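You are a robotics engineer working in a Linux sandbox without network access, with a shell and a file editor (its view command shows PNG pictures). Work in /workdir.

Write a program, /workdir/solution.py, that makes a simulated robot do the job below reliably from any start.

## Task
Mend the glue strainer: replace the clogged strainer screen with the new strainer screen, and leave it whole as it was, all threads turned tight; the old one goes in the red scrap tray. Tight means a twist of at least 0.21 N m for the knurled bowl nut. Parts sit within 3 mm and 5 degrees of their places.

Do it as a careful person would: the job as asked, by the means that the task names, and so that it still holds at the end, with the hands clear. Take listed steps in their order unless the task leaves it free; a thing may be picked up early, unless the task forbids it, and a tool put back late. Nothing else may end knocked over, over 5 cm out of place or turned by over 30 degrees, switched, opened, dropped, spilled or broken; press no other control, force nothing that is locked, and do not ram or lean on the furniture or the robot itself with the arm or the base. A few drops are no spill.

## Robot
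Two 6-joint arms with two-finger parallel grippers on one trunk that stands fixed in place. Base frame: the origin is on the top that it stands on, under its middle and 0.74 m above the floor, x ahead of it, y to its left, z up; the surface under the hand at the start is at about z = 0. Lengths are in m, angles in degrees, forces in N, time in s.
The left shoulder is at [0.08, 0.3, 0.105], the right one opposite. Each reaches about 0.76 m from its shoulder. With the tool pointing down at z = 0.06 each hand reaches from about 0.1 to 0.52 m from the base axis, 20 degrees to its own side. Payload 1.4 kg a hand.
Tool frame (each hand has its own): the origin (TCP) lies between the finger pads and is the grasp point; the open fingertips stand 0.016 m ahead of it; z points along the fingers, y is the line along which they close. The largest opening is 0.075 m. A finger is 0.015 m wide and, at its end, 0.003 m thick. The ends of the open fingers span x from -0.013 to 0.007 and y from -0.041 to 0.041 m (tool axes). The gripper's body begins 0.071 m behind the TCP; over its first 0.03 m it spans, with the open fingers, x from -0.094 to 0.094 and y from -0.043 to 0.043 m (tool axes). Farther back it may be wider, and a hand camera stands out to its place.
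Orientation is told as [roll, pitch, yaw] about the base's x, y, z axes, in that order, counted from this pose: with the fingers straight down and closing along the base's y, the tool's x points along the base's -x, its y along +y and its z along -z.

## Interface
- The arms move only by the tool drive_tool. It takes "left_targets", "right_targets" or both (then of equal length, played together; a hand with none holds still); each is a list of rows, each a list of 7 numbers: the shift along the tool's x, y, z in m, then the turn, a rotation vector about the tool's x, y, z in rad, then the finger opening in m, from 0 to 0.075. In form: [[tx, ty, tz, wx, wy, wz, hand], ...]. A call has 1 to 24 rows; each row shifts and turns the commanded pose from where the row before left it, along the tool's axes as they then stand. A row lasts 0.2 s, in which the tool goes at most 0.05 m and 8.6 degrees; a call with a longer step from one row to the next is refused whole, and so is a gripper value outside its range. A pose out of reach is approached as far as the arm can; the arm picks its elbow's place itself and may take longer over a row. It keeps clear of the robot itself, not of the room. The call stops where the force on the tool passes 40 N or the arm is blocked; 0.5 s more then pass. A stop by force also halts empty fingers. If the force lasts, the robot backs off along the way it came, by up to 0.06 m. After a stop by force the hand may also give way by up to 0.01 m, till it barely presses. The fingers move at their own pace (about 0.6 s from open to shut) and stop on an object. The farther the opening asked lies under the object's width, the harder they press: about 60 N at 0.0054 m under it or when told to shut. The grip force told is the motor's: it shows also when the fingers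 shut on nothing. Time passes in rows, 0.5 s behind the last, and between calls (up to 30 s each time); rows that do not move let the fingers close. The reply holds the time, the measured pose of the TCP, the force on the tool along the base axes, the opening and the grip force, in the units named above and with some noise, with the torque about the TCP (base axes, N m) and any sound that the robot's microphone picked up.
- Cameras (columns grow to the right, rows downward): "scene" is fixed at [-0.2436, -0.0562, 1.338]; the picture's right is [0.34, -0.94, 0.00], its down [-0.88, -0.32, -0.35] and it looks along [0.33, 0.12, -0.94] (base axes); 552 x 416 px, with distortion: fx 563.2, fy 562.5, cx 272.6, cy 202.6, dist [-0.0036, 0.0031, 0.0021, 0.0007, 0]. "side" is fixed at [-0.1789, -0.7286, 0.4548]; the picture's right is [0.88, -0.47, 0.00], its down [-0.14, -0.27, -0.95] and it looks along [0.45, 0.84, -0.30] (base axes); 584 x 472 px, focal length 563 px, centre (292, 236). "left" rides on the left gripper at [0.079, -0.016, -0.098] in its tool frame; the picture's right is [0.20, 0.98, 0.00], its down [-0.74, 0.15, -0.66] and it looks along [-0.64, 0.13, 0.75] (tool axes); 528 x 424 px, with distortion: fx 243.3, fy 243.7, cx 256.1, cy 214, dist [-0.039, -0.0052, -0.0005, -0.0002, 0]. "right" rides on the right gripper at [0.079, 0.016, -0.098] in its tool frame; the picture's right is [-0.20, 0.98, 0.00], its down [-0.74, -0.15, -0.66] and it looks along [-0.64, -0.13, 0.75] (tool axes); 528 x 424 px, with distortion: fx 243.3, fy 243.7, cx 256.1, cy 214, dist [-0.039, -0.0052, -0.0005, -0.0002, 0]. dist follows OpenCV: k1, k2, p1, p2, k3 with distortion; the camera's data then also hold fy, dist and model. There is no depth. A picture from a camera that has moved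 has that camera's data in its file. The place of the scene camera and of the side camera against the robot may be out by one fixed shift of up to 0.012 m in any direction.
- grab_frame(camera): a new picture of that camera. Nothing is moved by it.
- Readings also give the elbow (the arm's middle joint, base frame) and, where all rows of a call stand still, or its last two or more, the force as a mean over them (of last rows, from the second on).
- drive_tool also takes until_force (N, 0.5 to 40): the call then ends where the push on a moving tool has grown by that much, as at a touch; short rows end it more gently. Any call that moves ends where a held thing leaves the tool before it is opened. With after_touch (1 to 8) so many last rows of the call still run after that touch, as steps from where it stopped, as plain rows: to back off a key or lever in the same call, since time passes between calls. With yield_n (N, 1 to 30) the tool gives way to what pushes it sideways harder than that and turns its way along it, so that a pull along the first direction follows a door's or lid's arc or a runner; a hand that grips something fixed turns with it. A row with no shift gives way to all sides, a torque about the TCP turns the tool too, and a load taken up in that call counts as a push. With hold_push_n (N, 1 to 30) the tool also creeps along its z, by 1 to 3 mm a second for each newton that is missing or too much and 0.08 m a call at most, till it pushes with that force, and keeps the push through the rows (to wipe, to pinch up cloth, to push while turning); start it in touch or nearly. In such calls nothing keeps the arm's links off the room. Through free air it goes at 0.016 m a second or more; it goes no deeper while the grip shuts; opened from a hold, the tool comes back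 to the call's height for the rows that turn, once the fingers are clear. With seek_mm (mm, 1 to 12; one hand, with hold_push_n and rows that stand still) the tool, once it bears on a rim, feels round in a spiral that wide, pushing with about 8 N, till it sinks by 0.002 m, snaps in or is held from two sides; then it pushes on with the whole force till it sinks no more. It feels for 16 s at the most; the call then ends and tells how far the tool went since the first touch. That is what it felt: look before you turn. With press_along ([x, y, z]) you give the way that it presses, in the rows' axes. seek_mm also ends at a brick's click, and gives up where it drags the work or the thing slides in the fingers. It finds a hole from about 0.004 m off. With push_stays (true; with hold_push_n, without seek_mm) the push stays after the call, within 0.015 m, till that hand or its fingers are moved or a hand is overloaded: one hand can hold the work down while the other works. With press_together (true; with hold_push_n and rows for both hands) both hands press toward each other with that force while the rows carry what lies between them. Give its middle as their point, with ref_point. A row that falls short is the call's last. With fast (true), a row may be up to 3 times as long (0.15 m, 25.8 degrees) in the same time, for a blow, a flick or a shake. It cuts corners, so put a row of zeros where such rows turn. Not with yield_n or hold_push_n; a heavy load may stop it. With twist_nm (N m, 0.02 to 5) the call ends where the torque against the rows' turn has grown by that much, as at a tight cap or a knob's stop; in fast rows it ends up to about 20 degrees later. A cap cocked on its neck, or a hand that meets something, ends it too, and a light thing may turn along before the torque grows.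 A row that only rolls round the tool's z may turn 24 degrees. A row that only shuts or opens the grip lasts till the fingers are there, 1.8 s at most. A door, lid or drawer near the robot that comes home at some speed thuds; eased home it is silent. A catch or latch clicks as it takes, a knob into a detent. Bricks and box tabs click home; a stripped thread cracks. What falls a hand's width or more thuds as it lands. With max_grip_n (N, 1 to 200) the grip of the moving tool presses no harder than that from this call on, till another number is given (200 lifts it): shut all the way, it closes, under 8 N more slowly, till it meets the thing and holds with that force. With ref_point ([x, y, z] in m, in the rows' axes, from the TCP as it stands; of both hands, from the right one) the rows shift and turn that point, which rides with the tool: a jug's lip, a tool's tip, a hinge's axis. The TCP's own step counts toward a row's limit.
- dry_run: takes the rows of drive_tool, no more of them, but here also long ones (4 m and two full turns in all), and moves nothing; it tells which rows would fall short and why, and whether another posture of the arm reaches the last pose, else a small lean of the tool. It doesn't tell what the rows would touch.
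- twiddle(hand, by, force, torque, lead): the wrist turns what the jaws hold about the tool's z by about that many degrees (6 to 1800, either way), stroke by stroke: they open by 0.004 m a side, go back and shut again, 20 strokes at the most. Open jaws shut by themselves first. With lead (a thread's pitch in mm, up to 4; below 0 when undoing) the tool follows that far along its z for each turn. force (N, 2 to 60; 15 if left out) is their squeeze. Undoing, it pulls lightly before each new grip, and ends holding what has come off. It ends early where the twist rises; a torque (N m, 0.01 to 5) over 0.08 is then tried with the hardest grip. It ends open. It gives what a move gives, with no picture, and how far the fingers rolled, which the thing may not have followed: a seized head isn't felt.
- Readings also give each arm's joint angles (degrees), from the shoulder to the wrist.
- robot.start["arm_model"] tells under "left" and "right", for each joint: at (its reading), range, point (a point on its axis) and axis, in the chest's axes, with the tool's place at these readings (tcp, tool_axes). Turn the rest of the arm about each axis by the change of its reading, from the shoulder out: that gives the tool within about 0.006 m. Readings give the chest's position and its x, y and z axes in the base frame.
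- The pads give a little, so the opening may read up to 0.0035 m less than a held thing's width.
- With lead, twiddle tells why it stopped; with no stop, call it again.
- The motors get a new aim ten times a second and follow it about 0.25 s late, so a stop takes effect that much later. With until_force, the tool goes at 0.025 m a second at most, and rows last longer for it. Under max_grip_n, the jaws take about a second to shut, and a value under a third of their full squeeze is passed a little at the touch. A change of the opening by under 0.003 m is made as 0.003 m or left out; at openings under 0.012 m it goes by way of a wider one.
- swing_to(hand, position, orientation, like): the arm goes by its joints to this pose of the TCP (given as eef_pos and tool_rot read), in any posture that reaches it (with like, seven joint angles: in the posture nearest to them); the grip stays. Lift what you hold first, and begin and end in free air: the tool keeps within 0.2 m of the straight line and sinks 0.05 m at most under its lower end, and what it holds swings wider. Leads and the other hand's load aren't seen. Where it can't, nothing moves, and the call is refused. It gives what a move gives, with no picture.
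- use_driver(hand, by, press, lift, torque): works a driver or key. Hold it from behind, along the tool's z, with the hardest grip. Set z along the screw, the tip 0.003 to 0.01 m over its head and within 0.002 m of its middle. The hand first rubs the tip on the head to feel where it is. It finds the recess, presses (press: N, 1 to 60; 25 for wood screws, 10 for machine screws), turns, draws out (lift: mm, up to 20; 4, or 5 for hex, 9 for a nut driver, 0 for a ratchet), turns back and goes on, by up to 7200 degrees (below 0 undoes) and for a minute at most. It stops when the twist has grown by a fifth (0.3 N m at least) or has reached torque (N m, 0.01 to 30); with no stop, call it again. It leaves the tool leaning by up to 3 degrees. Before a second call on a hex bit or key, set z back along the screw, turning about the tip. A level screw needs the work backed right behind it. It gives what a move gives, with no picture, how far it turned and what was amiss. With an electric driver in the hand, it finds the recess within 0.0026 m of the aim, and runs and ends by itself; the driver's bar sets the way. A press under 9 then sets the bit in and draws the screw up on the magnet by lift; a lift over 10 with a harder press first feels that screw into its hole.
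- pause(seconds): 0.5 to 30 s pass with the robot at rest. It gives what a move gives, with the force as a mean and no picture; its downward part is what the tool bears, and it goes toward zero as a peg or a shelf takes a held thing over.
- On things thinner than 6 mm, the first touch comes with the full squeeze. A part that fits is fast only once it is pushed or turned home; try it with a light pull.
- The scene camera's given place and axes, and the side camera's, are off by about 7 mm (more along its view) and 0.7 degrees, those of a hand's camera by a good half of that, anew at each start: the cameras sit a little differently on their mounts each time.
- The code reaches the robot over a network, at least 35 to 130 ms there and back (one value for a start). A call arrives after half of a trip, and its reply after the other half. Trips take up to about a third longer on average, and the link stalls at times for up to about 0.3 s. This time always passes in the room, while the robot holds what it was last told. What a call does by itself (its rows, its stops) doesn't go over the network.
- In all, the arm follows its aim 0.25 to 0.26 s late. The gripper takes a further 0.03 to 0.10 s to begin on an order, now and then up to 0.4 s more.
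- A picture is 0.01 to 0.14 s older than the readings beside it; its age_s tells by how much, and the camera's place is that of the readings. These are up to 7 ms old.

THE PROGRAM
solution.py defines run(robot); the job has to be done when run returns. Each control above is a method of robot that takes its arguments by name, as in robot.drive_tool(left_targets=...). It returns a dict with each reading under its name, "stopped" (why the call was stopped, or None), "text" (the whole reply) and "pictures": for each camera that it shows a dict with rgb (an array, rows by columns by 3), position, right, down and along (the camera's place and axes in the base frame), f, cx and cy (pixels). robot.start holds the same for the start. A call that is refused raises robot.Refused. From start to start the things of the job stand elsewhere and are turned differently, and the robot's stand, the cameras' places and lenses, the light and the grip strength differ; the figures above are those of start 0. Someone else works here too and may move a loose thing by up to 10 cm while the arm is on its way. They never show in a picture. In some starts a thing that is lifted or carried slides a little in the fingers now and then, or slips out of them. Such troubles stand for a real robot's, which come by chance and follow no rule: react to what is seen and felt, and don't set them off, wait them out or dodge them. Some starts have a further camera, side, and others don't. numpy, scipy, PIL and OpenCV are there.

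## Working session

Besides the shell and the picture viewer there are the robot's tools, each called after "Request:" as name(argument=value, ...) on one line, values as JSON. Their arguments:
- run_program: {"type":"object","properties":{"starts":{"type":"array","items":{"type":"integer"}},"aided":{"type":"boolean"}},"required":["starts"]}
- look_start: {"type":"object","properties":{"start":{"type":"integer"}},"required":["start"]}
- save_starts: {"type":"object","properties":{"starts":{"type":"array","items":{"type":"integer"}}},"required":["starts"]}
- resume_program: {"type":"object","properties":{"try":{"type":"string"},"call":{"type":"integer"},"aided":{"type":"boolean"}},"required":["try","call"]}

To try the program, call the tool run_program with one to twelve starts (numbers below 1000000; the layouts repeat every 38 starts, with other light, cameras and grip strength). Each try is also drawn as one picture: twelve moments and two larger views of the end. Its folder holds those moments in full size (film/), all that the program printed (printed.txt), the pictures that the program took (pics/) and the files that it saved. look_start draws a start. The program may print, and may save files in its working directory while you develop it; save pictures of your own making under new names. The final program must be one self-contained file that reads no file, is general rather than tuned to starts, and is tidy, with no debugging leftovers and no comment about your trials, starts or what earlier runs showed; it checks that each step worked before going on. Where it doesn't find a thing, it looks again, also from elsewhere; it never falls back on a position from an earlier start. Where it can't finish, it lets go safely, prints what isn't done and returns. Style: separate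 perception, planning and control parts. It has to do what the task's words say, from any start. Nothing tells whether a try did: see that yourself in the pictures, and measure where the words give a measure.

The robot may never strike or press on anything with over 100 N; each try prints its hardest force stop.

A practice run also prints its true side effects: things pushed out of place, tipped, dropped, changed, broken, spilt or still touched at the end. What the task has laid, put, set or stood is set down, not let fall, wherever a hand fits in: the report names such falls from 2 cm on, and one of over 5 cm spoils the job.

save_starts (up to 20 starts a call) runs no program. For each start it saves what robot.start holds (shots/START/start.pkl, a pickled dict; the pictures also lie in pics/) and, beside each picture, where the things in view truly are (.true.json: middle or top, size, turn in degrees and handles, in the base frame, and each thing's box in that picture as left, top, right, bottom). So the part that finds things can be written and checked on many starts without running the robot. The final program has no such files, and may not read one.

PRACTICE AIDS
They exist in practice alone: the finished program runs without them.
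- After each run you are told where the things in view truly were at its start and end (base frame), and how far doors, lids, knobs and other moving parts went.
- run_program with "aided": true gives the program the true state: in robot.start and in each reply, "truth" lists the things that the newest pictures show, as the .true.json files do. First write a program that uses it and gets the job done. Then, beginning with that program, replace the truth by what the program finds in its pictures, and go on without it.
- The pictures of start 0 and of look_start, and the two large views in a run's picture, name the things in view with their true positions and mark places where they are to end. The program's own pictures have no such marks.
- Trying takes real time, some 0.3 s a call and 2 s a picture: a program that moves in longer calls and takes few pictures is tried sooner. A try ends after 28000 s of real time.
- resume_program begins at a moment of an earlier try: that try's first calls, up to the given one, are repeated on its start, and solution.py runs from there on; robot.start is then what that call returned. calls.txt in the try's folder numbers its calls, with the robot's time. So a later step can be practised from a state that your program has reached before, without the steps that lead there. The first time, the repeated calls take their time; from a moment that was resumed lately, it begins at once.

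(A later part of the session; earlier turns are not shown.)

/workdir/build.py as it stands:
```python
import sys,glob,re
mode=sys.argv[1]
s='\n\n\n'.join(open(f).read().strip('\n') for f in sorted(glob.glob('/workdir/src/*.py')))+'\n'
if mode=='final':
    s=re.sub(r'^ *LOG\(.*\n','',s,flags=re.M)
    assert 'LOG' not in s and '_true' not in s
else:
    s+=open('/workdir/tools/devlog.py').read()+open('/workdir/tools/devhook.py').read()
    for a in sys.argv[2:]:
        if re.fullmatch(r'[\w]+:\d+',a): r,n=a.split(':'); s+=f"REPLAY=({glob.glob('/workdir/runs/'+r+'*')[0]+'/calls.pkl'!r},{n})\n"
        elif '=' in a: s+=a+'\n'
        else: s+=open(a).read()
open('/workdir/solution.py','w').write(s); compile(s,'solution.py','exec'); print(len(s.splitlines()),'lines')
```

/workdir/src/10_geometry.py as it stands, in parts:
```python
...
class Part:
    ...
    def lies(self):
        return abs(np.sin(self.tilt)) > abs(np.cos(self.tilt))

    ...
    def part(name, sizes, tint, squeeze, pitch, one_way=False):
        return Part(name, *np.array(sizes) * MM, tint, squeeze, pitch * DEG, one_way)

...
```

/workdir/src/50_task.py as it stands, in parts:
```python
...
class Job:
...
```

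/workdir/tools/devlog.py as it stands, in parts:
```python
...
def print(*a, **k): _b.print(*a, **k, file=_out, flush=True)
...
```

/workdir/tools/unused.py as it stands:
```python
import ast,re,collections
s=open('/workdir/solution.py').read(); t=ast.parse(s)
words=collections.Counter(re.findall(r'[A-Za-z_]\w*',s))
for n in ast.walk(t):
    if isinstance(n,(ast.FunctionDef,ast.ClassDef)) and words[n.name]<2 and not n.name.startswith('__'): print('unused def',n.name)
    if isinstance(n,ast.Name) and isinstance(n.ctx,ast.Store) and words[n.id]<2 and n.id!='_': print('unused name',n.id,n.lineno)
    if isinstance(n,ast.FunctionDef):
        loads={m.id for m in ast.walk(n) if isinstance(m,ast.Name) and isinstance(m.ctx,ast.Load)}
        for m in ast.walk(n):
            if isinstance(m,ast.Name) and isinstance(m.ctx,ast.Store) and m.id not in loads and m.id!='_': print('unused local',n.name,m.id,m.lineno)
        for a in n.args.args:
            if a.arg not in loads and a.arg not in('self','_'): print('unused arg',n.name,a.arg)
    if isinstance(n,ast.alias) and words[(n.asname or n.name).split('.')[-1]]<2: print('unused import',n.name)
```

```bash
cd /workdir && grep -E "STEP|grip|NOTE|TROUBLE|down" runs/037_start142/out.txt | cut -c1-230; python build.py dev tools/x_resume.py "_STATE.update(run='036_start151',aside={'clogged screen':(0.2,-0.164,0.0,0.004),'nut':(0.162,-0.008),'collar':(0.324,0.38)},stack=['new screen','retainer'],lost='bowl',stages=24)"
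```

```text
 25  41.0   9 STEP part nut onto the stud
 62 659.8  33 NOTE what found nut tilt -90.0 at [373.  -42.   -0.1] yaw 29 true [375. -43.  15.] y119 t90
 62 659.8  33 STEP part nut onto the stud
 68 675.5  33 STEP part nut onto the stud
 69 675.5  34 grip part nut side left room 0.0043 play 0.006 give 0.0 tilt 90.0 pitch -35.0 heading -103.0938
 79 690.9  35 STEP part nut onto the stud
 79 690.9  38 NOTE what aside nut tilt 90 -> 5 pitch 51 at [324.7 295.4   0. ]
 84 705.4  38 down tool [316.2 295.3  17.2] lag [-0.   0.1 -1.1  0.4] F [ 0.2 -0.5  1.4] M [0.01, 0.08, -0.02] op 0.0303 | load [327.1 295.3   8.7] tilt [-0.9  0.2] true [332. 293.  10.] y-61 t3
 87 708.7  39 STEP part nut onto the stud
 93 719.6  42 NOTE what found nut tilt 0.0 at [330.3 297.   -0.9] yaw -0 true [332. 293.   9.] y-61 t0
 93 719.6  42 STEP part nut onto the stud
 94 719.6  43 grip part nut side left room 0.0396 play 0.01 give 0.0 tilt 0.0 pitch 10.0 heading 0.0
104 733.4  43 STEP part nut onto the stud
118 752.8  44 STEP part None
118 752.8  44 grip part nut side left room 0.0219 play 0.01 give 0.0 tilt 0.0 pitch 10.0 heading 0.0
2694 lines
```

Request:
resume_program(try="035_start151", call=241, aided=true)

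```text
start 151: the program ran to its end; ended at 863 s after 221 calls; force stops 0; side effects: none; picture: runs/038_start151/film.png
truly, at the start (base frame, m): new strainer screen middle [0.033, -0.109, 0.031], turned 6.0 degrees; blue screen retainer middle [0.17, 0.15, 0.11], turned -90.0 degrees; clear strainer bowl middle [0.17, 0.15, 0.083], turned -90.0 degrees; red sealing collar middle [0.17, 0.15, 0.128], turned -90.0 degrees; knurled bowl nut middle [0.17, 0.15, 0.142], turned -90.0 degrees; clogged strainer screen middle [0.17, 0.15, 0.073], turned -90.0 degrees; red scrap tray inside top [0.2, -0.16, 0.004], turned -90.0 degrees; leaflet middle [0.4, 0.067, 0.133], turned -97.0 degrees; red scrap tray middle [0.2, -0.16, 0.015], turned -90.0 degrees
truly, at the end (base frame, m): new strainer screen middle [0.17, 0.15, 0.073], turned 107.0 degrees; blue screen retainer middle [0.17, 0.15, 0.11], turned -89.0 degrees; clear strainer bowl middle [0.17, 0.149, 0.083], turned -7.0 degrees; red sealing collar middle [0.17, 0.15, 0.129], turned -86.0 degrees; knurled bowl nut middle [0.17, 0.15, 0.142], turned 74.0 degrees; clogged strainer screen middle [0.201, -0.161, 0.035], turned -109.0 degrees; red scrap tray inside top [0.2, -0.16, 0.004], turned -90.0 degrees; red scrap tray middle [0.2, -0.16, 0.015], turned -90.0 degrees
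Done: the strainer has its new screen and is tight; the old screen is in the tray. | troubles 0
```

```bash
cd /workdir && grep -E "STEP|grip|NOTE|TROUBLE|down" runs/038_start151/out.txt | cut -c1-230
```

```text
 25  38.0  10 STEP part bowl onto the stud
 40 492.2  36 NOTE what found bowl tilt -90.0 at [325.9 435.9  -0.4] yaw 149 true [327. 435.  28.] y-122 t90
 40 492.2  36 STEP part bowl onto the stud
 44 501.0  37 STEP part bowl onto the stud
 45 501.0  38 grip part bowl side left room 0.0118 play 0.01 give 0.0 tilt 90.0 pitch 25.0 heading -58.4394
 55 516.1  39 STEP part bowl onto the stud
 55 516.1  39 NOTE what aside bowl tilt 90 -> 90 pitch 25 at [220.  529.3   0. ]
 59 524.0  40 down tool [232.  519.2  37.3] lag [ 0.   0.6  7.8 -0.2] F [-0.5  1.1  7.3] M [-0.04, 0.09, -0.03] op 0.0551 | load [221.2 530.2  28.5] tilt [-0.2 -0.2] true [220. 530.  28.] y-134 t90
 62 527.6  40 STEP part bowl onto the stud
 68 537.8  43 NOTE what found bowl tilt 90.0 at [216.7 527.3   0.8] yaw -44 true [217. 526.  28.] y-134 t90
 68 537.8  43 STEP part bowl onto the stud
 69 537.8  44 grip part bowl side left room 0.0265 play 0.01 give 0.0 tilt 90.0 pitch -40.0 heading -99.3043
 80 555.6  45 STEP part bowl onto the stud
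 80 555.6  46 NOTE what aside bowl tilt 90 -> 0 pitch 49 at [265.  469.3   0. ]
 84 566.5  46 down tool [266.7 466.7  68.8] lag [ 4.1  2.7  5.4 -0.2] F [ 0.8 -0.6  1.8] M [0.0, 0.11, -0.01] op 0.0551 | load [269.4 474.2  43. ] tilt [-1.5 -1. ] true [270. 473.  42.] y63 t2
 87 569.2  47 STEP part bowl onto the stud
 93 580.3  51 NOTE what found bowl tilt 0.0 at [271.3 473.7   1.3] yaw 73 true [271. 472.  41.] y64 t0
 93 580.3  51 STEP part bowl onto the stud
 94 580.3  52 grip part bowl side left room 0.0306 play 0.01 give 0.0 tilt 0.0 pitch 25.0 heading 0.0
104 593.6  52 STEP part bowl onto the stud
118 613.5  54 STEP part collar onto the stud
119 613.5  55 grip part collar side left room 0.0424 play 0.01 give 0.0 tilt 0.0 pitch 10.0 heading 0.0
129 628.9  55 STEP part collar onto the stud
143 644.7  56 STEP part nut onto the stud
144 644.7  57 grip part nut side left room 0.0383 play 0.01 give 0.0 tilt 0.0 pitch 10.0 heading 0.0
154 658.8  58 STEP part nut onto the stud
169 678.5  59 STEP part None
169 678.5  59 grip part nut side left room 0.0219 play 0.01 give 0.0 tilt 0.0 pitch 10.0 heading 0.0
```

```bash
cd /workdir && cat > tools/x_flip.py <<'EOF'

# ---- dev: misjudge which end of a lying part is which, till it has been stood up once
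_recover = Job.recover
_F = {'on': True}
def _misjudge(self, part):
    _recover(self, part)
    if not part.lies(): _F['on'] = False
    if _F['on'] and part.one_way:
        part.tilt = -part.tilt; print('MISJUDGED')
Job.recover = _misjudge
EOF
python build.py dev tools/x_resume.py tools/x_flip.py "_STATE.update(run='036_start151',aside={'clogged screen':(0.2,-0.164,0.0,0.004),'nut':(0.162,-0.008),'collar':(0.324,0.38)},stack=['new screen','retainer'],lost='bowl',stages=40)"
```

```text
2704 lines
```

Request:
resume_program(try="035_start151", call=241, aided=true)

```text
start 151: the program ran to its end; ended at 933 s after 259 calls; force stops 0; side effects: none; picture: runs/039_start151/film.png
truly, at the start (base frame, m): new strainer screen middle [0.033, -0.109, 0.031], turned 6.0 degrees; blue screen retainer middle [0.17, 0.15, 0.11], turned -90.0 degrees; clear strainer bowl middle [0.17, 0.15, 0.083], turned -90.0 degrees; red sealing collar middle [0.17, 0.15, 0.128], turned -90.0 degrees; knurled bowl nut middle [0.17, 0.15, 0.142], turned -90.0 degrees; clogged strainer screen middle [0.17, 0.15, 0.073], turned -90.0 degrees; red scrap tray inside top [0.2, -0.16, 0.004], turned -90.0 degrees; leaflet middle [0.4, 0.067, 0.133], turned -97.0 degrees; red scrap tray middle [0.2, -0.16, 0.015], turned -90.0 degrees
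truly, at the end (base frame, m): new strainer screen middle [0.17, 0.15, 0.073], turned 107.0 degrees; blue screen retainer middle [0.17, 0.15, 0.11], turned -89.0 degrees; clear strainer bowl middle [0.17, 0.15, 0.083], turned -124.0 degrees; red sealing collar middle [0.17, 0.15, 0.129], turned -87.0 degrees; knurled bowl nut middle [0.17, 0.15, 0.142], turned 71.0 degrees; clogged strainer screen middle [0.201, -0.161, 0.035], turned -109.0 degrees; red scrap tray inside top [0.2, -0.16, 0.004], turned -90.0 degrees; red scrap tray middle [0.2, -0.16, 0.015], turned -90.0 degrees
Done: the strainer has its new screen and is tight; the old screen is in the tray. | troubles 1
```

```bash
cd /workdir && grep -E "grip|NOTE|TROUBLE|down|MISJ" runs/039_start151/out.txt | cut -c1-230
```

```text
 40 491.4  38 NOTE what found bowl tilt -90.0 at [323.2 435.8   1.8] yaw 148 true [327. 435.  28.] y-122 t90
MISJUDGED
 46 501.9  40 grip part bowl side left room 0.0284 play 0.01 give 0.0 tilt 90.0 pitch -40.0 heading 120.3762
 57 523.2  41 NOTE what aside bowl tilt 90 -> 0 pitch 50 at [250.  484.3   0. ]
 61 533.4  42 down tool [251.6 479.1  66. ] lag [-0.   0.1  4.9 -0.2] F [0.4 0.5 2.1] M [-0.06, 0.13, -0.1] op 0.0554 | load [252.8 485.   41.3] tilt [-0.6 -0.5] true [252. 484.  41.] y91 t179
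 70 548.0  46 NOTE what found bowl tilt 180.0 at [250.  486.6  -0.3] yaw 73 true [253. 484.  41.] y91 t180
 71 548.0  47 grip part bowl side left room 0.0297 play 0.01 give 0.0 tilt 180.0 pitch 50.0 heading 20.0
 76 554.5  48 TROUBLE what the bowl has been moved
 82 564.0  49 grip part bowl side left room 0.0513 play 0.01 give 0.0 tilt 180.0 pitch -50.0 heading 120.0
 93 582.5  51 NOTE what aside bowl tilt 180 -> 92 pitch 38 at [220.  529.3   0. ]
 98 595.7  51 down tool [199.5 538.9  36.9] lag [ 2.4 -1.   6.  -0.1] F [ 0.3 -0.2  2.5] M [-0.1, -0.07, 0.02] op 0.0551 | load [221.7 529.6  29.8] tilt [-1.  -0.2] true [223. 529.  29.] y-114 t91
107 608.0  55 NOTE what found bowl tilt 90.0 at [223.3 530.5  -0.1] yaw -24 true [224. 530.  28.] y-114 t90
108 608.0  55 grip part bowl side left room 0.0073 play 0.01 give 0.0 tilt 90.0 pitch -25.0 heading -78.5535
118 623.3  57 NOTE what aside bowl tilt 90 -> 9 pitch 55 at [220.  514.3   0. ]
122 634.1  58 down tool [224.4 513.1  68. ] lag [ 2.4  1.6  4.2 -0.1] F [-1.1 -0.9  1.4] M [-0.03, 0.02, -0.02] op 0.0551 | load [224.6 518.8  45.2] tilt [-1.3 -1.4] true [226. 518.  45.] y-28 t8
131 648.0  63 NOTE what found bowl tilt 0.0 at [225.6 509.4   1.7] yaw 84 true [226. 508.  41.] y-29 t0
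132 648.0  64 grip part bowl side left room 0.0323 play 0.01 give 0.0 tilt 0.0 pitch 25.0 heading 10.0
158 684.3  68 grip part collar side left room 0.0416 play 0.01 give 0.0 tilt 0.0 pitch 10.0 heading 0.0
182 715.2  70 grip part nut side left room 0.0383 play 0.01 give 0.0 tilt 0.0 pitch 10.0 heading 0.0
205 747.1  72 grip part nut side left room 0.0219 play 0.01 give 0.0 tilt 0.0 pitch 10.0 heading 0.0
```

```bash
cd /workdir && python build.py dev tools/x_drop.py "_D.update(chance=0.25,most=2)"
```

```text
2693 lines
```

Request:
run_program(starts=[114,116,119,121,124,127,130,133,136,139], aided=true)

```text
start 114: the program ran to its end; ended at 1007 s after 552 calls; force stops 0; side effects: none; picture: runs/040_start114/film.png
truly, at the start (base frame, m): new strainer screen middle [0.151, 0.245, 0.031], turned -19.0 degrees; blue screen retainer middle [0.17, 0.15, 0.11], turned -90.0 degrees; clear strainer bowl middle [0.17, 0.15, 0.083], turned -90.0 degrees; red sealing collar middle [0.17, 0.15, 0.128], turned -90.0 degrees; knurled bowl nut middle [0.17, 0.15, 0.142], turned -90.0 degrees; clogged strainer screen middle [0.17, 0.15, 0.073], turned -90.0 degrees; red scrap tray inside top [0.2, -0.16, 0.004], turned -90.0 degrees; leaflet middle [0.486, 0.083, 0.133], turned -95.0 degrees; red scrap tray middle [0.2, -0.16, 0.015], turned -90.0 degrees; ink cartridge middle [0.77, 0.05, 0.098], turned -90.0 degrees
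truly, at the end (base frame, m): new strainer screen middle [0.17, 0.15, 0.073], turned -35.0 degrees; blue screen retainer middle [0.169, 0.15, 0.11], turned -90.0 degrees; clear strainer bowl middle [0.17, 0.149, 0.083], turned -168.0 degrees; red sealing collar middle [0.17, 0.15, 0.129], turned -89.0 degrees; knurled bowl nut middle [0.17, 0.15, 0.142], turned 128.0 degrees; clogged strainer screen middle [0.198, -0.163, 0.035], turned -85.0 degrees; red scrap tray inside top [0.2, -0.16, 0.004], turned -90.0 degrees; red scrap tray middle [0.2, -0.16, 0.015], turned -90.0 degrees
Done: the strainer has its new screen and is tight; the old screen is in the tray. | troubles 5

start 116: the program ran to its end; ended at 851 s after 463 calls; force stops 0; side effects: none; picture: runs/040_start116/film.png
truly, at the start (base frame, m): new strainer screen middle [0.007, 0.088, 0.031], turned -155.0 degrees; blue screen retainer middle [0.17, 0.15, 0.11], turned -90.0 degrees; clear strainer bowl middle [0.17, 0.15, 0.083], turned -90.0 degrees; red sealing collar middle [0.17, 0.15, 0.128], turned -90.0 degrees; knurled bowl nut middle [0.17, 0.15, 0.142], turned -90.0 degrees; clogged strainer screen middle [0.17, 0.15, 0.073], turned -90.0 degrees; red scrap tray inside top [0.2, -0.16, 0.004], turned -90.0 degrees; leaflet middle [0.454, 0.24, 0.133], turned -86.0 degrees; red scrap tray middle [0.2, -0.16, 0.015], turned -90.0 degrees
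truly, at the end (base frame, m): new strainer screen middle [0.17, 0.149, 0.073], turned -81.0 degrees; blue screen retainer middle [0.171, 0.15, 0.11], turned -87.0 degrees; clear strainer bowl middle [0.17, 0.149, 0.083], turned -131.0 degrees; red sealing collar middle [0.17, 0.15, 0.129], turned -91.0 degrees; knurled bowl nut middle [0.17, 0.15, 0.142], turned 58.0 degrees; clogged strainer screen middle [0.19, -0.164, 0.022], turned -173.0 degrees; red scrap tray inside top [0.2, -0.162, 0.004], turned -90.0 degrees; leaflet middle [0.454, 0.24, 0.133], turned -86.0 degrees; red scrap tray middle [0.2, -0.162, 0.015], turned -90.0 degrees
Done: the strainer has its new screen and is tight; the old screen is in the tray. | troubles 2

start 119: the program ran to its end; ended at 844 s after 448 calls; force stops 0; side effects: none; picture: runs/040_start119/film.png
truly, at the start (base frame, m): new strainer screen middle [0.086, 0.079, 0.031], turned 58.0 degrees; blue screen retainer middle [0.17, 0.1, 0.11], turned -90.0 degrees; clear strainer bowl middle [0.17, 0.1, 0.083], turned -90.0 degrees; red sealing collar middle [0.17, 0.1, 0.128], turned -90.0 degrees; knurled bowl nut middle [0.17, 0.1, 0.142], turned -90.0 degrees; clogged strainer screen middle [0.17, 0.1, 0.073], turned -90.0 degrees; red scrap tray inside top [0.167, -0.095, 0.004], turned 148.0 degrees; leaflet middle [0.442, 0.181, 0.133], turned -69.0 degrees; red scrap tray middle [0.167, -0.095, 0.015], turned 148.0 degrees; ink cartridge middle [0.77, -0.05, 0.098], turned -90.0 degrees
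truly, at the end (base frame, m): new strainer screen middle [0.17, 0.099, 0.073], turned 49.0 degrees; blue screen retainer middle [0.17, 0.099, 0.11], turned -92.0 degrees; clear strainer bowl middle [0.17, 0.099, 0.083], turned -86.0 degrees; red sealing collar middle [0.17, 0.099, 0.129], turned -111.0 degrees; knurled bowl nut middle [0.17, 0.1, 0.142], turned 32.0 degrees; clogged strainer screen middle [0.166, -0.099, 0.035], turned -134.0 degrees; red scrap tray inside top [0.167, -0.095, 0.004], turned 148.0 degrees; leaflet middle [0.442, 0.181, 0.133], turned -69.0 degrees
Done: the strainer has its new screen and is tight; the old screen is in the tray. | troubles 3

start 121: the program ran to its end; ended at 876 s after 477 calls; force stops 0; side effects: none; picture: runs/040_start121/film.png
truly, at the start (base frame, m): new strainer screen middle [0.234, 0.027, 0.031], turned -125.0 degrees; blue screen retainer middle [0.17, 0.15, 0.11], turned -90.0 degrees; clear strainer bowl middle [0.17, 0.15, 0.083], turned -90.0 degrees; red sealing collar middle [0.17, 0.15, 0.128], turned -90.0 degrees; knurled bowl nut middle [0.17, 0.15, 0.142], turned -90.0 degrees; clogged strainer screen middle [0.17, 0.15, 0.073], turned -90.0 degrees; red scrap tray inside top [0.2, -0.16, 0.004], turned -90.0 degrees; leaflet middle [0.434, 0.258, 0.133], turned -82.0 degrees; red scrap tray middle [0.2, -0.16, 0.015], turned -90.0 degrees
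truly, at the end (base frame, m): new strainer screen middle [0.17, 0.15, 0.073], turned -112.0 degrees; blue screen retainer middle [0.17, 0.15, 0.11], turned -97.0 degrees; clear strainer bowl middle [0.17, 0.15, 0.083], turned -121.0 degrees; red sealing collar middle [0.17, 0.15, 0.129], turned -88.0 degrees; knurled bowl nut middle [0.17, 0.15, 0.142], turned -172.0 degrees; clogged strainer screen middle [0.203, -0.162, 0.035], turned -108.0 degrees; red scrap tray inside top [0.2, -0.16, 0.004], turned -90.0 degrees; leaflet middle [0.434, 0.258, 0.133], turned -82.0 degrees; red scrap tray middle [0.2, -0.16, 0.015], turned -90.0 degrees
Done: the strainer has its new screen and is tight; the old screen is in the tray. | troubles 3

start 124: the program ran to its end; ended at 1047 s after 549 calls; force stops 0; side effects: none; picture: runs/040_start124/film.png
truly, at the start (base frame, m): new strainer screen middle [0.261, 0.133, 0.031], turned 5.0 degrees; blue screen retainer middle [0.17, 0.15, 0.11], turned -90.0 degrees; clear strainer bowl middle [0.17, 0.15, 0.083], turned -90.0 degrees; red sealing collar middle [0.17, 0.15, 0.128], turned -90.0 degrees; knurled bowl nut middle [0.17, 0.15, 0.142], turned -90.0 degrees; clogged strainer screen middle [0.17, 0.15, 0.073], turned -90.0 degrees; red scrap tray inside top [0.175, -0.033, 0.004], turned 73.0 degrees; leaflet middle [0.499, 0.162, 0.133], turned -89.0 degrees; red scrap tray middle [0.175, -0.033, 0.015], turned 73.0 degrees; ink cartridge middle [0.77, 0.05, 0.098], turned -90.0 degrees
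truly, at the end (base frame, m): new strainer screen middle [0.17, 0.15, 0.073], turned -39.0 degrees; blue screen retainer middle [0.17, 0.151, 0.11], turned -90.0 degrees; clear strainer bowl middle [0.171, 0.15, 0.083], turned -20.0 degrees; red sealing collar middle [0.17, 0.15, 0.129], turned -89.0 degrees; knurled bowl nut middle [0.17, 0.15, 0.142], turned 67.0 degrees; clogged strainer screen middle [0.174, -0.035, 0.035], turned -115.0 degrees; red scrap tray inside top [0.175, -0.033, 0.004], turned 73.0 degrees
Done: the strainer has its new screen and is tight; the old screen is in the tray. | troubles 4

start 127: the program ran to its end; ended at 921 s after 517 calls; force stops 0; side effects: none; picture: runs/040_start127/film.png
truly, at the start (base frame, m): new strainer screen middle [0.235, 0.062, 0.031], turned -63.0 degrees; blue screen retainer middle [0.17, 0.15, 0.11], turned -90.0 degrees; clear strainer bowl middle [0.17, 0.15, 0.083], turned -90.0 degrees; red sealing collar middle [0.17, 0.15, 0.128], turned -90.0 degrees; knurled bowl nut middle [0.17, 0.15, 0.142], turned -90.0 degrees; clogged strainer screen middle [0.17, 0.15, 0.073], turned -90.0 degrees; red scrap tray inside top [0.2, -0.16, 0.004], turned -90.0 degrees; leaflet middle [0.473, 0.199, 0.133], turned -99.0 degrees; red scrap tray middle [0.2, -0.16, 0.015], turned -90.0 degrees
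truly, at the end (base frame, m): new strainer screen middle [0.17, 0.15, 0.073], turned -18.0 degrees; blue screen retainer middle [0.17, 0.149, 0.11], turned -86.0 degrees; clear strainer bowl middle [0.17, 0.149, 0.083], turned -163.0 degrees; red sealing collar middle [0.17, 0.15, 0.129], turned -114.0 degrees; knurled bowl nut middle [0.17, 0.15, 0.142], turned -76.0 degrees; clogged strainer screen middle [0.199, -0.166, 0.035], turned -100.0 degrees; red scrap tray inside top [0.2, -0.16, 0.004], turned -90.0 degrees; red scrap tray middle [0.2, -0.16, 0.015], turned -90.0 degrees; leaflet middle [0.473, 0.199, 0.133], turned -99.0 degrees
Done: the strainer has its new screen and is tight; the old screen is in the tray. | troubles 4

start 130: the program ran to its end; ended at 823 s after 450 calls; force stops 0; side effects: none; picture: runs/040_start130/film.png
truly, at the start (base frame, m): new strainer screen middle [0.097, 0.089, 0.031], turned 6.0 degrees; blue screen retainer middle [0.17, 0.15, 0.11], turned -90.0 degrees; clear strainer bowl middle [0.17, 0.15, 0.083], turned -90.0 degrees; red sealing collar middle [0.17, 0.15, 0.128], turned -90.0 degrees; knurled bowl nut middle [0.17, 0.15, 0.142], turned -90.0 degrees; clogged strainer screen middle [0.17, 0.15, 0.073], turned -90.0 degrees; red scrap tray inside top [0.2, -0.16, 0.004], turned -90.0 degrees; leaflet middle [0.476, 0.221, 0.133], turned -87.0 degrees; red scrap tray middle [0.2, -0.16, 0.015], turned -90.0 degrees
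truly, at the end (base frame, m): new strainer screen middle [0.17, 0.149, 0.073], turned 87.0 degrees; blue screen retainer middle [0.17, 0.151, 0.11], turned -106.0 degrees; clear strainer bowl middle [0.171, 0.149, 0.083], turned -66.0 degrees; red sealing collar middle [0.17, 0.15, 0.129], turned -100.0 degrees; knurled bowl nut middle [0.17, 0.15, 0.142], turned 8.0 degrees; clogged strainer screen middle [0.201, -0.162, 0.035], turned -109.0 degrees; red scrap tray inside top [0.2, -0.16, 0.004], turned -90.0 degrees; red scrap tray middle [0.2, -0.16, 0.015], turned -90.0 degrees; leaflet middle [0.48, 0.22, 0.133], turned -88.0 degrees
Done: the strainer has its new screen and is tight; the old screen is in the tray. | troubles 1

start 133: the program ran to its end; ended at 852 s after 450 calls; force stops 0; side effects: none; picture: runs/040_start133/film.png
truly, at the start (base frame, m): new strainer screen middle [0.106, 0.062, 0.031], turned 49.0 degrees; blue screen retainer middle [0.17, 0.15, 0.11], turned -90.0 degrees; clear strainer bowl middle [0.17, 0.15, 0.083], turned -90.0 degrees; red sealing collar middle [0.17, 0.15, 0.128], turned -90.0 degrees; knurled bowl nut middle [0.17, 0.15, 0.142], turned -90.0 degrees; clogged strainer screen middle [0.17, 0.15, 0.073], turned -90.0 degrees; red scrap tray inside top [0.2, -0.16, 0.004], turned -90.0 degrees; leaflet middle [0.431, 0.2, 0.133], turned -102.0 degrees; red scrap tray middle [0.2, -0.16, 0.015], turned -90.0 degrees
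truly, at the end (base frame, m): new strainer screen middle [0.17, 0.15, 0.073], turned 87.0 degrees; blue screen retainer middle [0.17, 0.15, 0.11], turned -92.0 degrees; clear strainer bowl middle [0.17, 0.15, 0.083], turned -132.0 degrees; red sealing collar middle [0.169, 0.15, 0.129], turned -165.0 degrees; knurled bowl nut middle [0.17, 0.15, 0.142], turned -28.0 degrees; clogged strainer screen middle [0.198, -0.161, 0.035], turned -110.0 degrees; red scrap tray inside top [0.2, -0.16, 0.004], turned -90.0 degrees; red scrap tray middle [0.2, -0.16, 0.015], turned -90.0 degrees; leaflet middle [0.432, 0.2, 0.133], turned -102.0 degrees
Done: the strainer has its new screen and is tight; the old screen is in the tray. | troubles 3

start 136: the program ran to its end; ended at 1063 s after 577 calls; force stops 0; side effects: none; picture: runs/040_start136/film.png
truly, at the start (base frame, m): new strainer screen middle [-0.001, -0.134, 0.031], turned -94.0 degrees; blue screen retainer middle [0.12, 0.1, 0.11], turned -90.0 degrees; clear strainer bowl middle [0.12, 0.1, 0.083], turned -90.0 degrees; red sealing collar middle [0.12, 0.1, 0.128], turned -90.0 degrees; knurled bowl nut middle [0.12, 0.1, 0.142], turned -90.0 degrees; clogged strainer screen middle [0.12, 0.1, 0.073], turned -90.0 degrees; red scrap tray inside top [0.135, -0.086, 0.004], turned 102.0 degrees; leaflet middle [0.39, 0.03, 0.133], turned -75.0 degrees; red scrap tray middle [0.135, -0.086, 0.015], turned 102.0 degrees; ink cartridge middle [0.72, -0.05, 0.098], turned -90.0 degrees; ink cartridge middle [0.72, 0.0, 0.098], turned -90.0 degrees
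truly, at the end (base frame, m): new strainer screen middle [0.12, 0.099, 0.073], turned -10.0 degrees; blue screen retainer middle [0.121, 0.1, 0.11], turned -52.0 degrees; clear strainer bowl middle [0.12, 0.1, 0.083], turned -90.0 degrees; red sealing collar middle [0.12, 0.1, 0.129], turned -89.0 degrees; knurled bowl nut middle [0.12, 0.1, 0.142], turned 77.0 degrees; clogged strainer screen middle [0.134, -0.088, 0.035], turned -161.0 degrees
Done: the strainer has its new screen and is tight; the old screen is in the tray. | troubles 4

start 139: the program ran to its end; ended at 1121 s after 549 calls; force stops 0; side effects: none; picture: runs/040_start139/film.png
truly, at the start (base frame, m): new strainer screen middle [0.235, 0.096, 0.031], turned 87.0 degrees; blue screen retainer middle [0.17, 0.15, 0.11], turned -90.0 degrees; clear strainer bowl middle [0.17, 0.15, 0.083], turned -90.0 degrees; red sealing collar middle [0.17, 0.15, 0.128], turned -90.0 degrees; knurled bowl nut middle [0.17, 0.15, 0.142], turned -90.0 degrees; clogged strainer screen middle [0.17, 0.15, 0.073], turned -90.0 degrees; red scrap tray inside top [0.191, -0.04, 0.004], turned -104.0 degrees; leaflet middle [0.425, 0.089, 0.133], turned -78.0 degrees; red scrap tray middle [0.191, -0.04, 0.015], turned -104.0 degrees
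truly, at the end (base frame, m): new strainer screen middle [0.245, 0.495, 0.113], turned -136.0 degrees; blue screen retainer middle [0.416, 0.395, 0.006], turned -21.0 degrees; clear strainer bowl middle [0.252, 0.488, 0.041], turned -51.0 degrees; red sealing collar middle [0.255, 0.035, 0.013], turned -55.0 degrees; knurled bowl nut middle [0.309, 0.38, 0.009], turned 126.0 degrees; clogged strainer screen middle [0.193, -0.043, 0.035], turned -104.0 degrees
Stopped: the new screen is nowhere to be seen. Not done: the new screen is not in its plac | troubles 7
```

```bash
cd /workdir; python tools/brief.py 040 x
```

```text
== 040_start114 Done 551 1006.1
   112 DROP nut tool [299 152 131] -> [334 161 9] y41 t0
   203 DROP clogged screen tool [167 151 191] -> [170 150 73] y-66 t0
   306 !! the bowl has been moved < bowl onto the stud
   368 !! the left arm was held up: stopped in row 8 (left hand): the held thing left the tool < nut onto the stud
   376 DROP nut tool [330 166 99 ] -> [372 184 9] y-172 t180
   411 !! the place is not free < nut onto the stud
== 040_start116 Done 462 849.3 
   141 DROP bowl tool [216 207 229] -> [173 154 106] y-88 t18
   202 DROP clogged screen tool [207 -77 188] -> [217 -45 18] y-177 t90
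== 040_start119 Done 447 842.7 
   109 DROP nut tool [297 1 45 ] -> [294 13 9] y8 t0
   165 DROP bowl tool [168 103 193] -> [170 100 83] y-99 t0
   264 !! the retainer has slid in the fingers < retainer onto the stud
== 040_start121 Done 476 875.0 
   116 DROP nut tool [138 23 148] -> [82 -46 9] y-105 t0
   174 DROP bowl tool [164 152 199 ] -> [175 149 105] y-91 t18
   340 !! the left arm was held up: stopped in row 5 (left hand): the held thing left the tool < nut onto the stud
   348 DROP nut tool [80 -43 63] -> [83 -42 9] y-107 t0
== 040_start124 Done 548 1045.7
   143 DROP collar tool [323 49 30] -> [331 43 5] y-78 t0
   158 !! the fingers missed the collar < collar aside
   164 !! the collar is not on the stud < collar aside
   203 DROP bowl tool [229 214 244] -> [360 222 28] y-92 t90
== 040_start127 Done 515 912.4 
   145 DROP collar tool [280 178 131] -> [254 173 5] y-98 t0
   181 !! the bowl finds no level place to rest on < bowl aside
   216 DROP retainer tool [250 206 189] -> [353 195 6] y-73 t180
   257 !! the new screen is not where it was < new screen onto the stud
== 040_start130 Done 449 821.6 
   134 !! the left arm was held up: stopped in row 17 (left hand): the held thing left the tool < bowl aside
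   142 DROP bowl tool [260 467 160] -> [358 452 27] y-85 t90
== 040_start133 Done 449 850.9 
   116 DROP nut tool [194 39 144] -> [297 117 9] y19 t0
   159 DROP collar tool [218 4 27] -> [221 18 5] y-157 t0
   313 !! the collar has been moved < collar onto the stud
== 040_start136 Done 576 1062.1
   115 DROP nut tool [260 244 183] -> [202 199 9] y160 t180
   254 DROP retainer tool [273 290 154] -> [341 331 11] y-4 t20
   292 !! the fingers missed the retainer < retainer onto the stud
   300 !! the retainer is not on the stud < retainer onto the stud
== 040_start139 ['Stopped: the new screen is nowhere to be seen. Not done: the new screen is not in its plac'] 548 1115.4
   133 DROP collar tool [234 204 175] -> [255 35 13] y-55 t90
   152 found collar tilt 90 at [259 28 -4 ] yaw 40 true [255 35 13] y-55 t90
   218 !! the left arm was held up: stopped in row 9 (left hand): the held thing left the tool < new screen onto the stud
   226 DROP new screen tool [230 99 138 ] -> [225 54 17] y-61 t90
   244 found new screen tilt 90 at [226 54 -2] yaw 29 true [225 54 17] y-61 t90
   249 !! there is no room to take the new screen < new screen onto the stud
   267 aside new screen tilt -90 -> -90 pitch 23 at [114 619 0 ]
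   284 found new screen tilt 90 at [112 621 -4 ] yaw -2 true [112 621 17] y-91 t90
   295 aside new screen tilt 90 -> 5 pitch 55 at [114 574 0 ]
   309 found new screen tilt 0 at [115 578 0 ] yaw 111 true [118 581 31] y-101 t0
   330 DROP new screen tool [266 431 196] -> [252 486 113] y-107 t0
   456 !! the new screen is nowhere to be seen < new screen onto the stud
```

```bash
cd /workdir && grep -nE "^ ?(16[0-9]|17[0-9]|18[0-9]) " runs/040_start127/out.txt | grep -vE "sight|viewpoints" | cut -c1-250 | head -40; echo; grep -nE "^ ?(25[0-9]|26[0-9]) " runs/040_start127/out.txt | cut -c1-200 | head -20
```

```text
131:161 312.6  30 look tool [262.   99.3 134. ] lag [ 0.5 -0.1  0.9 -0.1] F [-3.   3.1 -2. ] M [-0.06, 0.0, -0.05] op 0.0504
134:161 312.6  30 NOTE what found collar tilt 0.0 at [252.5 171.6   1.6] yaw 0 true [254. 173.   5.] y-98 t0
135:161 312.6  30 STEP part bowl aside
137:161 312.6  30 travel left 2 [58.9 -4.3 95.  81.2 95.3 35.4] 0.03
139:163 315.6  30 look tool [169.   86.5 178.4] lag [ 2.9 -0.3 -3.6  0.6] F [ 0.7 -0.1  0.7] M [-0.01, -0.05, 0.01] op 0.0504
141:163 315.6  31 travel left 3 [ 29.3 -14.4 104.6  80.5  73.2 -58.1] 0.03
143:165 319.6  31 look tool [233.6 185.7 175.9] lag [ 2.4  0.4 -1.3  0. ] F [-0.8  0.2  0.2] M [0.03, -0.03, 0.04] op 0.0504
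146:165 319.6  31 onstud part bowl xyz [ 0.  0. 83.  0.  0.] merit 0.808 fits ['0.85/0.28', '0.86/0.34']
147:165 319.6  31 STEP part bowl aside
154:166 319.6  31 grip part bowl side left room 0.0193 play 0.01 give 0.0 tilt 0.0 pitch 35.0 heading 30.0
155:167 321.6  31 travel left 2 [ 63.5 -31.3 107.2  76.2 111.2  34.6] 0.03
157:169 325.2  31 look tool [165.7 151.  220.4] lag [ 2.3 -1.3 -2.1 -0.4] F [ 0.4  0.4 -0.4] M [0.02, 0.01, -0.03] op 0.0749
159:171 327.9  31 look tool [163.9 154.8 118.1] lag [ 1.   1.2 -0.1 -0. ] F [-0.2 -1.   1.4] M [-0.01, 0.02, 0.0] op 0.0749
160:177 337.2  32 held bowl step [  2.6  -2.5  35.1   1.2 -15.   -0. ] col 0.32 match 0.46
161:177 337.2  32 look tool [164.  154.4 218.6] lag [ 3.2 -0.3 -3.   0.1] F [-0.1  0.4 -1.2] M [-0.02, -0.04, 0.03] op 0.0549 | load [170.1 151.9 192.5] tilt [ 0.3 -0.6] true [169. 149. 173.] y-87 t6
162:177 337.2  32 STEP part bowl aside
163:177 337.2  33 travel left 3 [-32.3 -19.9 117.7  54.   69.3 -33.3] 0.03
164:179 342.8  33 held bowl step [ 8.7 -3.1 27.3  2.3 -1.4 -0. ] col 0.48 match 0.37
165:179 342.8  33 look tool [287.7 407.8 150.9] lag [-0.3 -2.9 -6.   0.4] F [-0.2 -2.1 -1.7] M [0.05, 0.02, 0.05] op 0.0549 | load [294.1 407.  124.8] tilt [0.7 0.3] true [290. 404. 106.] y-69 t7
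166:181 348.2  33 down tool [304.4 416.3  83.4] lag [24.1  8.6 25.  -0.4] F [-2.7  0.1 14.6] M [-0.04, 0.06, -0.04] op 0.0542 | load [313.4 416.2  58.1] tilt [-5.  -1.5] true [307. 418.  41.] y-67 t0
167:181 348.2  33 TROUBLE what the bowl finds no level place to rest on
169:182 350.7  33 STEP part bowl aside
170:182 350.7  34 travel left 3 [ -8.8 -12.8 111.   72.1  56.2 -71.9] 0.03
171:184 354.6  35 held bowl step [15.4 -2.3  8.9  2.2  4.1 -0. ] col 0.47 match 0.75
172:184 354.6  35 look tool [292.8 282.3 154.8] lag [ 1.   1.1 -2.2  0.5] F [ 0.5  1.  -0.6] M [-0.01, -0.02, -0.02] op 0.0539 | load [292.5 280.  112.6] tilt [ 3.6 -3.2] true [292. 282. 111.] y-125 t6
174:186 358.8  35 down tool [294.7 278.6  84.1] lag [ 2.5 -1.2  2.8  0.2] F [0.2 0.  5.5] M [0.14, 0.08, 0.03] op 0.0539 | load [297.7 273.7  42.2] tilt [-0.8  0.4] true [297. 275.  41.] y-125 t0
175:189 361.4  35 look tool [295.7 278.6 116.8] lag [ 1.2 -0.  -3.7  0.1] F [-0.1 -1.  -0.2] M [0.06, -0.02, 0.03] op 0.0749
178:189 361.4  35 STEP part retainer aside
180:189 361.4  35 travel left 2 [ 29.7 -13.9 104.5  80.2  73.6 -57.7] 0.03

286:250 460.3  54 down tool [ 191.7 -162.9   55.7] lag [ 2.  -5.2 13.7  0.1] F [ 1.  -1.8  2.9] M [0.08, 0.0, 0.04] op 0.0336 | load [ 194.5 -164.9   36.3] tilt [-0.4  1.1] true [ 199. -166.   35.] y-
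287:253 463.1  54 look tool [ 191.7 -160.2   99. ] lag [ 1.5 -1.5  1.4  0. ] F [ 0.9 -4.8  1.1] M [0.04, 0.0, 0.02] op 0.0546
288:253 463.1  54 sight scrap tray tilt 0 yaw 89 n 1521 at [ 198.9 -160.5   -1.1] col 0.33 sight 0.81 match 0.82 merit 1.07
289:253 463.1  54 sight scrap tray tilt 0 yaw 89 n 10026 at [ 149.1 -160.3   -0.8] col 0.35 sight 0.58 match 0.43 merit 0.67
290:253 463.1  54 sight nut tilt 0 yaw -71 n 645 at [ 207.1 -111.1   -0.6] col 0.00 sight 0.73 match 0.14 merit 0.12
291:253 463.1  54 sight clogged screen tilt 0 yaw -32 n 507 at [ 195.4 -166.3    4.9] col 0.98 sight 1.00 match 0.81 merit 1.79
292:253 463.1  54 STEP part new screen onto the stud
293:254 463.1  54 sight leaflet tilt 0 yaw -12 n 178 at [502.1 325.9   0. ] col 0.00 sight 0.60 match 0.38 merit 0.29
294:254 463.1  54 sight scrap tray tilt 0 yaw 94 n 63 at [ 189.3 -158.6   -0. ] col 0.94 sight 0.44 match 0.38 merit 1.19
295:254 463.1  54 sight new screen tilt 0 yaw -4 n 63 at [225.   67.6  -0.1] col 0.24 sight 0.39 match 0.26 merit 0.41
296:254 463.1  54 sight new screen tilt 0 yaw -4 n 706 at [154.1  42.8   0. ] col 0.16 sight 0.61 match 0.58 merit 0.62
297:254 463.1  55 sight nut tilt 0 yaw -71 n 1277 at [198.2  79.6   0. ] col 0.14 sight 0.62 match 0.21 merit 0.31
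298:254 463.1  55 sight collar tilt 0 yaw 0 n 507 at [254.1 174.8   0. ] col 0.62 sight 1.00 match 0.99 merit 1.61
299:254 463.1  55 sight bowl tilt 0 yaw -67 n 377 at [210.5 255.7  -0.1] col 0.11 sight 0.56 match 0.22 merit 0.42
300:254 463.1  55 sight retainer tilt 0 yaw -0 n 753 at [256.8 228.7   0. ] col 0.00 sight 1.00 match 0.13 merit 0.13
301:254 463.1  55 sight clogged screen tilt 0 yaw -32 n 631 at [ 141.  -126.5   -0. ] col 0.12 sight 0.57 match 0.28 merit 0.33
302:254 463.1  56 grip part new screen side left room 0.0345 play 0.01 give 0.0 tilt 0.0 pitch 30.0 heading 30.0
303:255 465.8  56 travel left 2 [ 57.6  -8.6 119.5  44.  105.5  30.1] 0.03
304:257 468.6  56 look tool [228.1  60.7 107.3] lag [ 0.8 -2.3  2.5  0. ] F [ 0.4 -0.8  0.4] M [0.03, 0.03, 0.03] op 0.0546
305:257 468.6  56 sight new screen tilt 0 yaw -24 n 507 at [230.   74.1   5.3] col 0.00 sight 1.00 match 0.10 merit 0.10
```

```bash
cd /workdir && grep -nE "^ ?(14[3-9]|15[0-9]|16[0-9]) " runs/040_start124/out.txt | grep -vE "viewpoints|travel" | cut -c1-200 | head -70
```

```text
97:143 294.1  17 DROP collar tool [323.8  49.   30.8] | [331.  43.   5.] y-78 t0 | [331.  43.   5.] y-78 t0 | [331.  43.   5.] y-78 t0
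98:145 297.7  17 STEP part collar aside
101:147 300.4  17 strainer sight 0.78 match 0.73 tip [ 0.2  0.3 -0.2]
102:147 300.4  17 look tool [150.6  76.3 196.5] lag [ 0.9 -2.5 -3.9 -0.2] F [ 0.8 -0.9  1.2] M [-0.03, 0.01, -0.03] op 0.0497
105:149 304.1  17 strainer sight 0.68 match 0.83 tip [ 0.8 -0.2 -0.2]
106:149 304.1  17 look tool [243.6 209.1 174.8] lag [ 0.4 -1.  -2.5 -0.3] F [ 1.1 -0.4  0.1] M [0.02, 0.0, 0.07] op 0.0497
107:149 304.1  18 sight collar tilt 0 yaw -1 n 1 at [170.1 148.6 140.4] col 0.00 sight 1.00 match 0.18 merit 0.18
108:149 304.1  18 sight collar tilt 0 yaw -12 n 1 at [174.6 148.6 138.7] col 0.41 sight 1.00 match 0.56 merit 0.98
109:149 304.1  18 onstud part collar xyz [  0.   -2.7 144.1   0.2 -24.2] merit 0.3196 fits ['0.18/0.00', '0.56/0.41']
110:149 304.1  18 NOTE what found collar tilt 0.0 at [169.1 149.3 140.1] yaw 0 true [331.  43.   5.] y-78 t0
111:149 304.1  18 STEP part collar aside
112:150 304.1  18 sight leaflet tilt 0 yaw 1 n 1521 at [405.2 162.8   0.1] col 0.97 sight 0.71 match 0.47 merit 1.37
113:150 304.1  18 sight scrap tray tilt 0 yaw 74 n 1521 at [177.4 -31.   -0.1] col 0.98 sight 1.00 match 0.79 merit 1.77
114:150 304.1  18 sight new screen tilt 0 yaw -4 n 507 at [260.8 133.7   0. ] col 0.68 sight 1.00 match 0.94 merit 1.62
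115:150 304.1  18 sight nut tilt 0 yaw -15 n 1406 at [301.6 212.5  -0. ] col 0.26 sight 0.57 match 0.27 merit 0.46
116:150 304.1  18 grip part collar side left room 0.0179 play 0.01 give 0.0 tilt 0.0 pitch 30.0 heading -19.8537
118:153 308.3  18 strainer sight 0.32 match 0.86 tip [-0.8 -0.3  0.8]
119:153 308.3  18 look tool [168.8 155.9 185.1] lag [ 0.9  0.8 -0.9 -0.4] F [0.6 0.  1.2] M [0.0, -0.02, 0.01] op 0.0446
120:156 311.6  19 strainer sight 0.89 match 0.94 tip [0.4 0.3 0.5]
121:156 311.6  19 look tool [165.7 142.4 163.5] lag [-1.7 -0.  -2.7 -0. ] F [-0.1 -1.   1.1] M [0.07, 0.03, -0.02] op 0.0446
122:158 314.9  19 TROUBLE what the fingers missed the collar
124:160 318.1  19 STEP part collar aside
127:162 319.4  19 strainer sight 0.95 match 0.91 tip [-0.7 -0.8 -0. ]
128:162 319.4  19 look tool [155.7 185.6 190.9] lag [ 1.8 -1.1 -3.  -0. ] F [-0.4  0.1 -2. ] M [-0.03, 0.03, 0.01] op 0.0497
131:164 323.4  19 strainer sight 1.00 match 0.86 tip [0.  0.1 0.1]
132:164 323.4  19 look tool [106.2  72.2 198.9] lag [-1.4 -0.8 -3.5 -0.2] F [ 1.9  3.2 -4. ] M [-0.03, -0.03, -0.05] op 0.0497
133:164 323.4  19 sight collar tilt 0 yaw 5 n 1 at [166.5 147.1 139.5] col 0.36 sight 1.00 match 0.30 merit 0.65
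134:164 323.4  19 sight collar tilt 0 yaw 2 n 1 at [169.6 149.  137.8] col 0.00 sight 1.00 match 0.50 merit 0.50
135:164 323.4  19 onstud part collar xyz [  2.6   0.  141.9  28.6   0.2] merit 0.2752 fits ['0.30/0.36', '0.50/0.00']
136:164 323.4  19 TROUBLE what the collar is not on the stud
138:164 323.4  19 STEP part collar aside
141:166 325.2  19 strainer sight 1.00 match 0.86 tip [0.8 0.4 0.4]
142:166 325.2  19 look tool [106.2  72.2 198.8] lag [-1.1 -1.3 -3.6 -0.4] F [-0.2 -0.4  0.3] M [0.02, 0.01, 0.0] op 0.0497
145:168 330.3  20 strainer sight 0.67 match 0.82 tip [ 0.1 -0.3 -0.2]
146:168 330.3  20 look tool [242.  210.  176.3] lag [-2.1 -0.6 -1.5 -0.1] F [ 0.3 -1.2  0.4] M [0.01, 0.01, 0.05] op 0.0497
147:168 330.3  20 sight collar tilt 0 yaw 0 n 1 at [170.8 150.3 137. ] col 0.00 sight 1.00 match 0.52 merit 0.52
148:168 330.3  20 sight collar tilt 0 yaw -2 n 1 at [170.3 146.6 133.1] col 0.31 sight 1.00 match 0.27 merit 0.58
149:168 330.3  20 onstud part collar xyz [  2.6   0.  139.9  28.6   0.2] merit 0.3652 fits ['0.52/0.00', '0.27/0.31']
```

```bash
cd /workdir && python build.py final && python tools/unused.py; awk 'length>120' solution.py; cp solution.py old/final_c.py; cp -r src old/src_040; grep -n "open(\|import \|pickle\|truth" solution.py
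```

```text
2562 lines
8:import copy
9:from contextlib import suppress
10:from dataclasses import dataclass, replace
11:from functools import partial
13:import cv2
14:import numpy as np
15:from scipy import ndimage
16:from scipy.sparse.csgraph import dijkstra
17:from scipy.spatial.transform import Rotation
```

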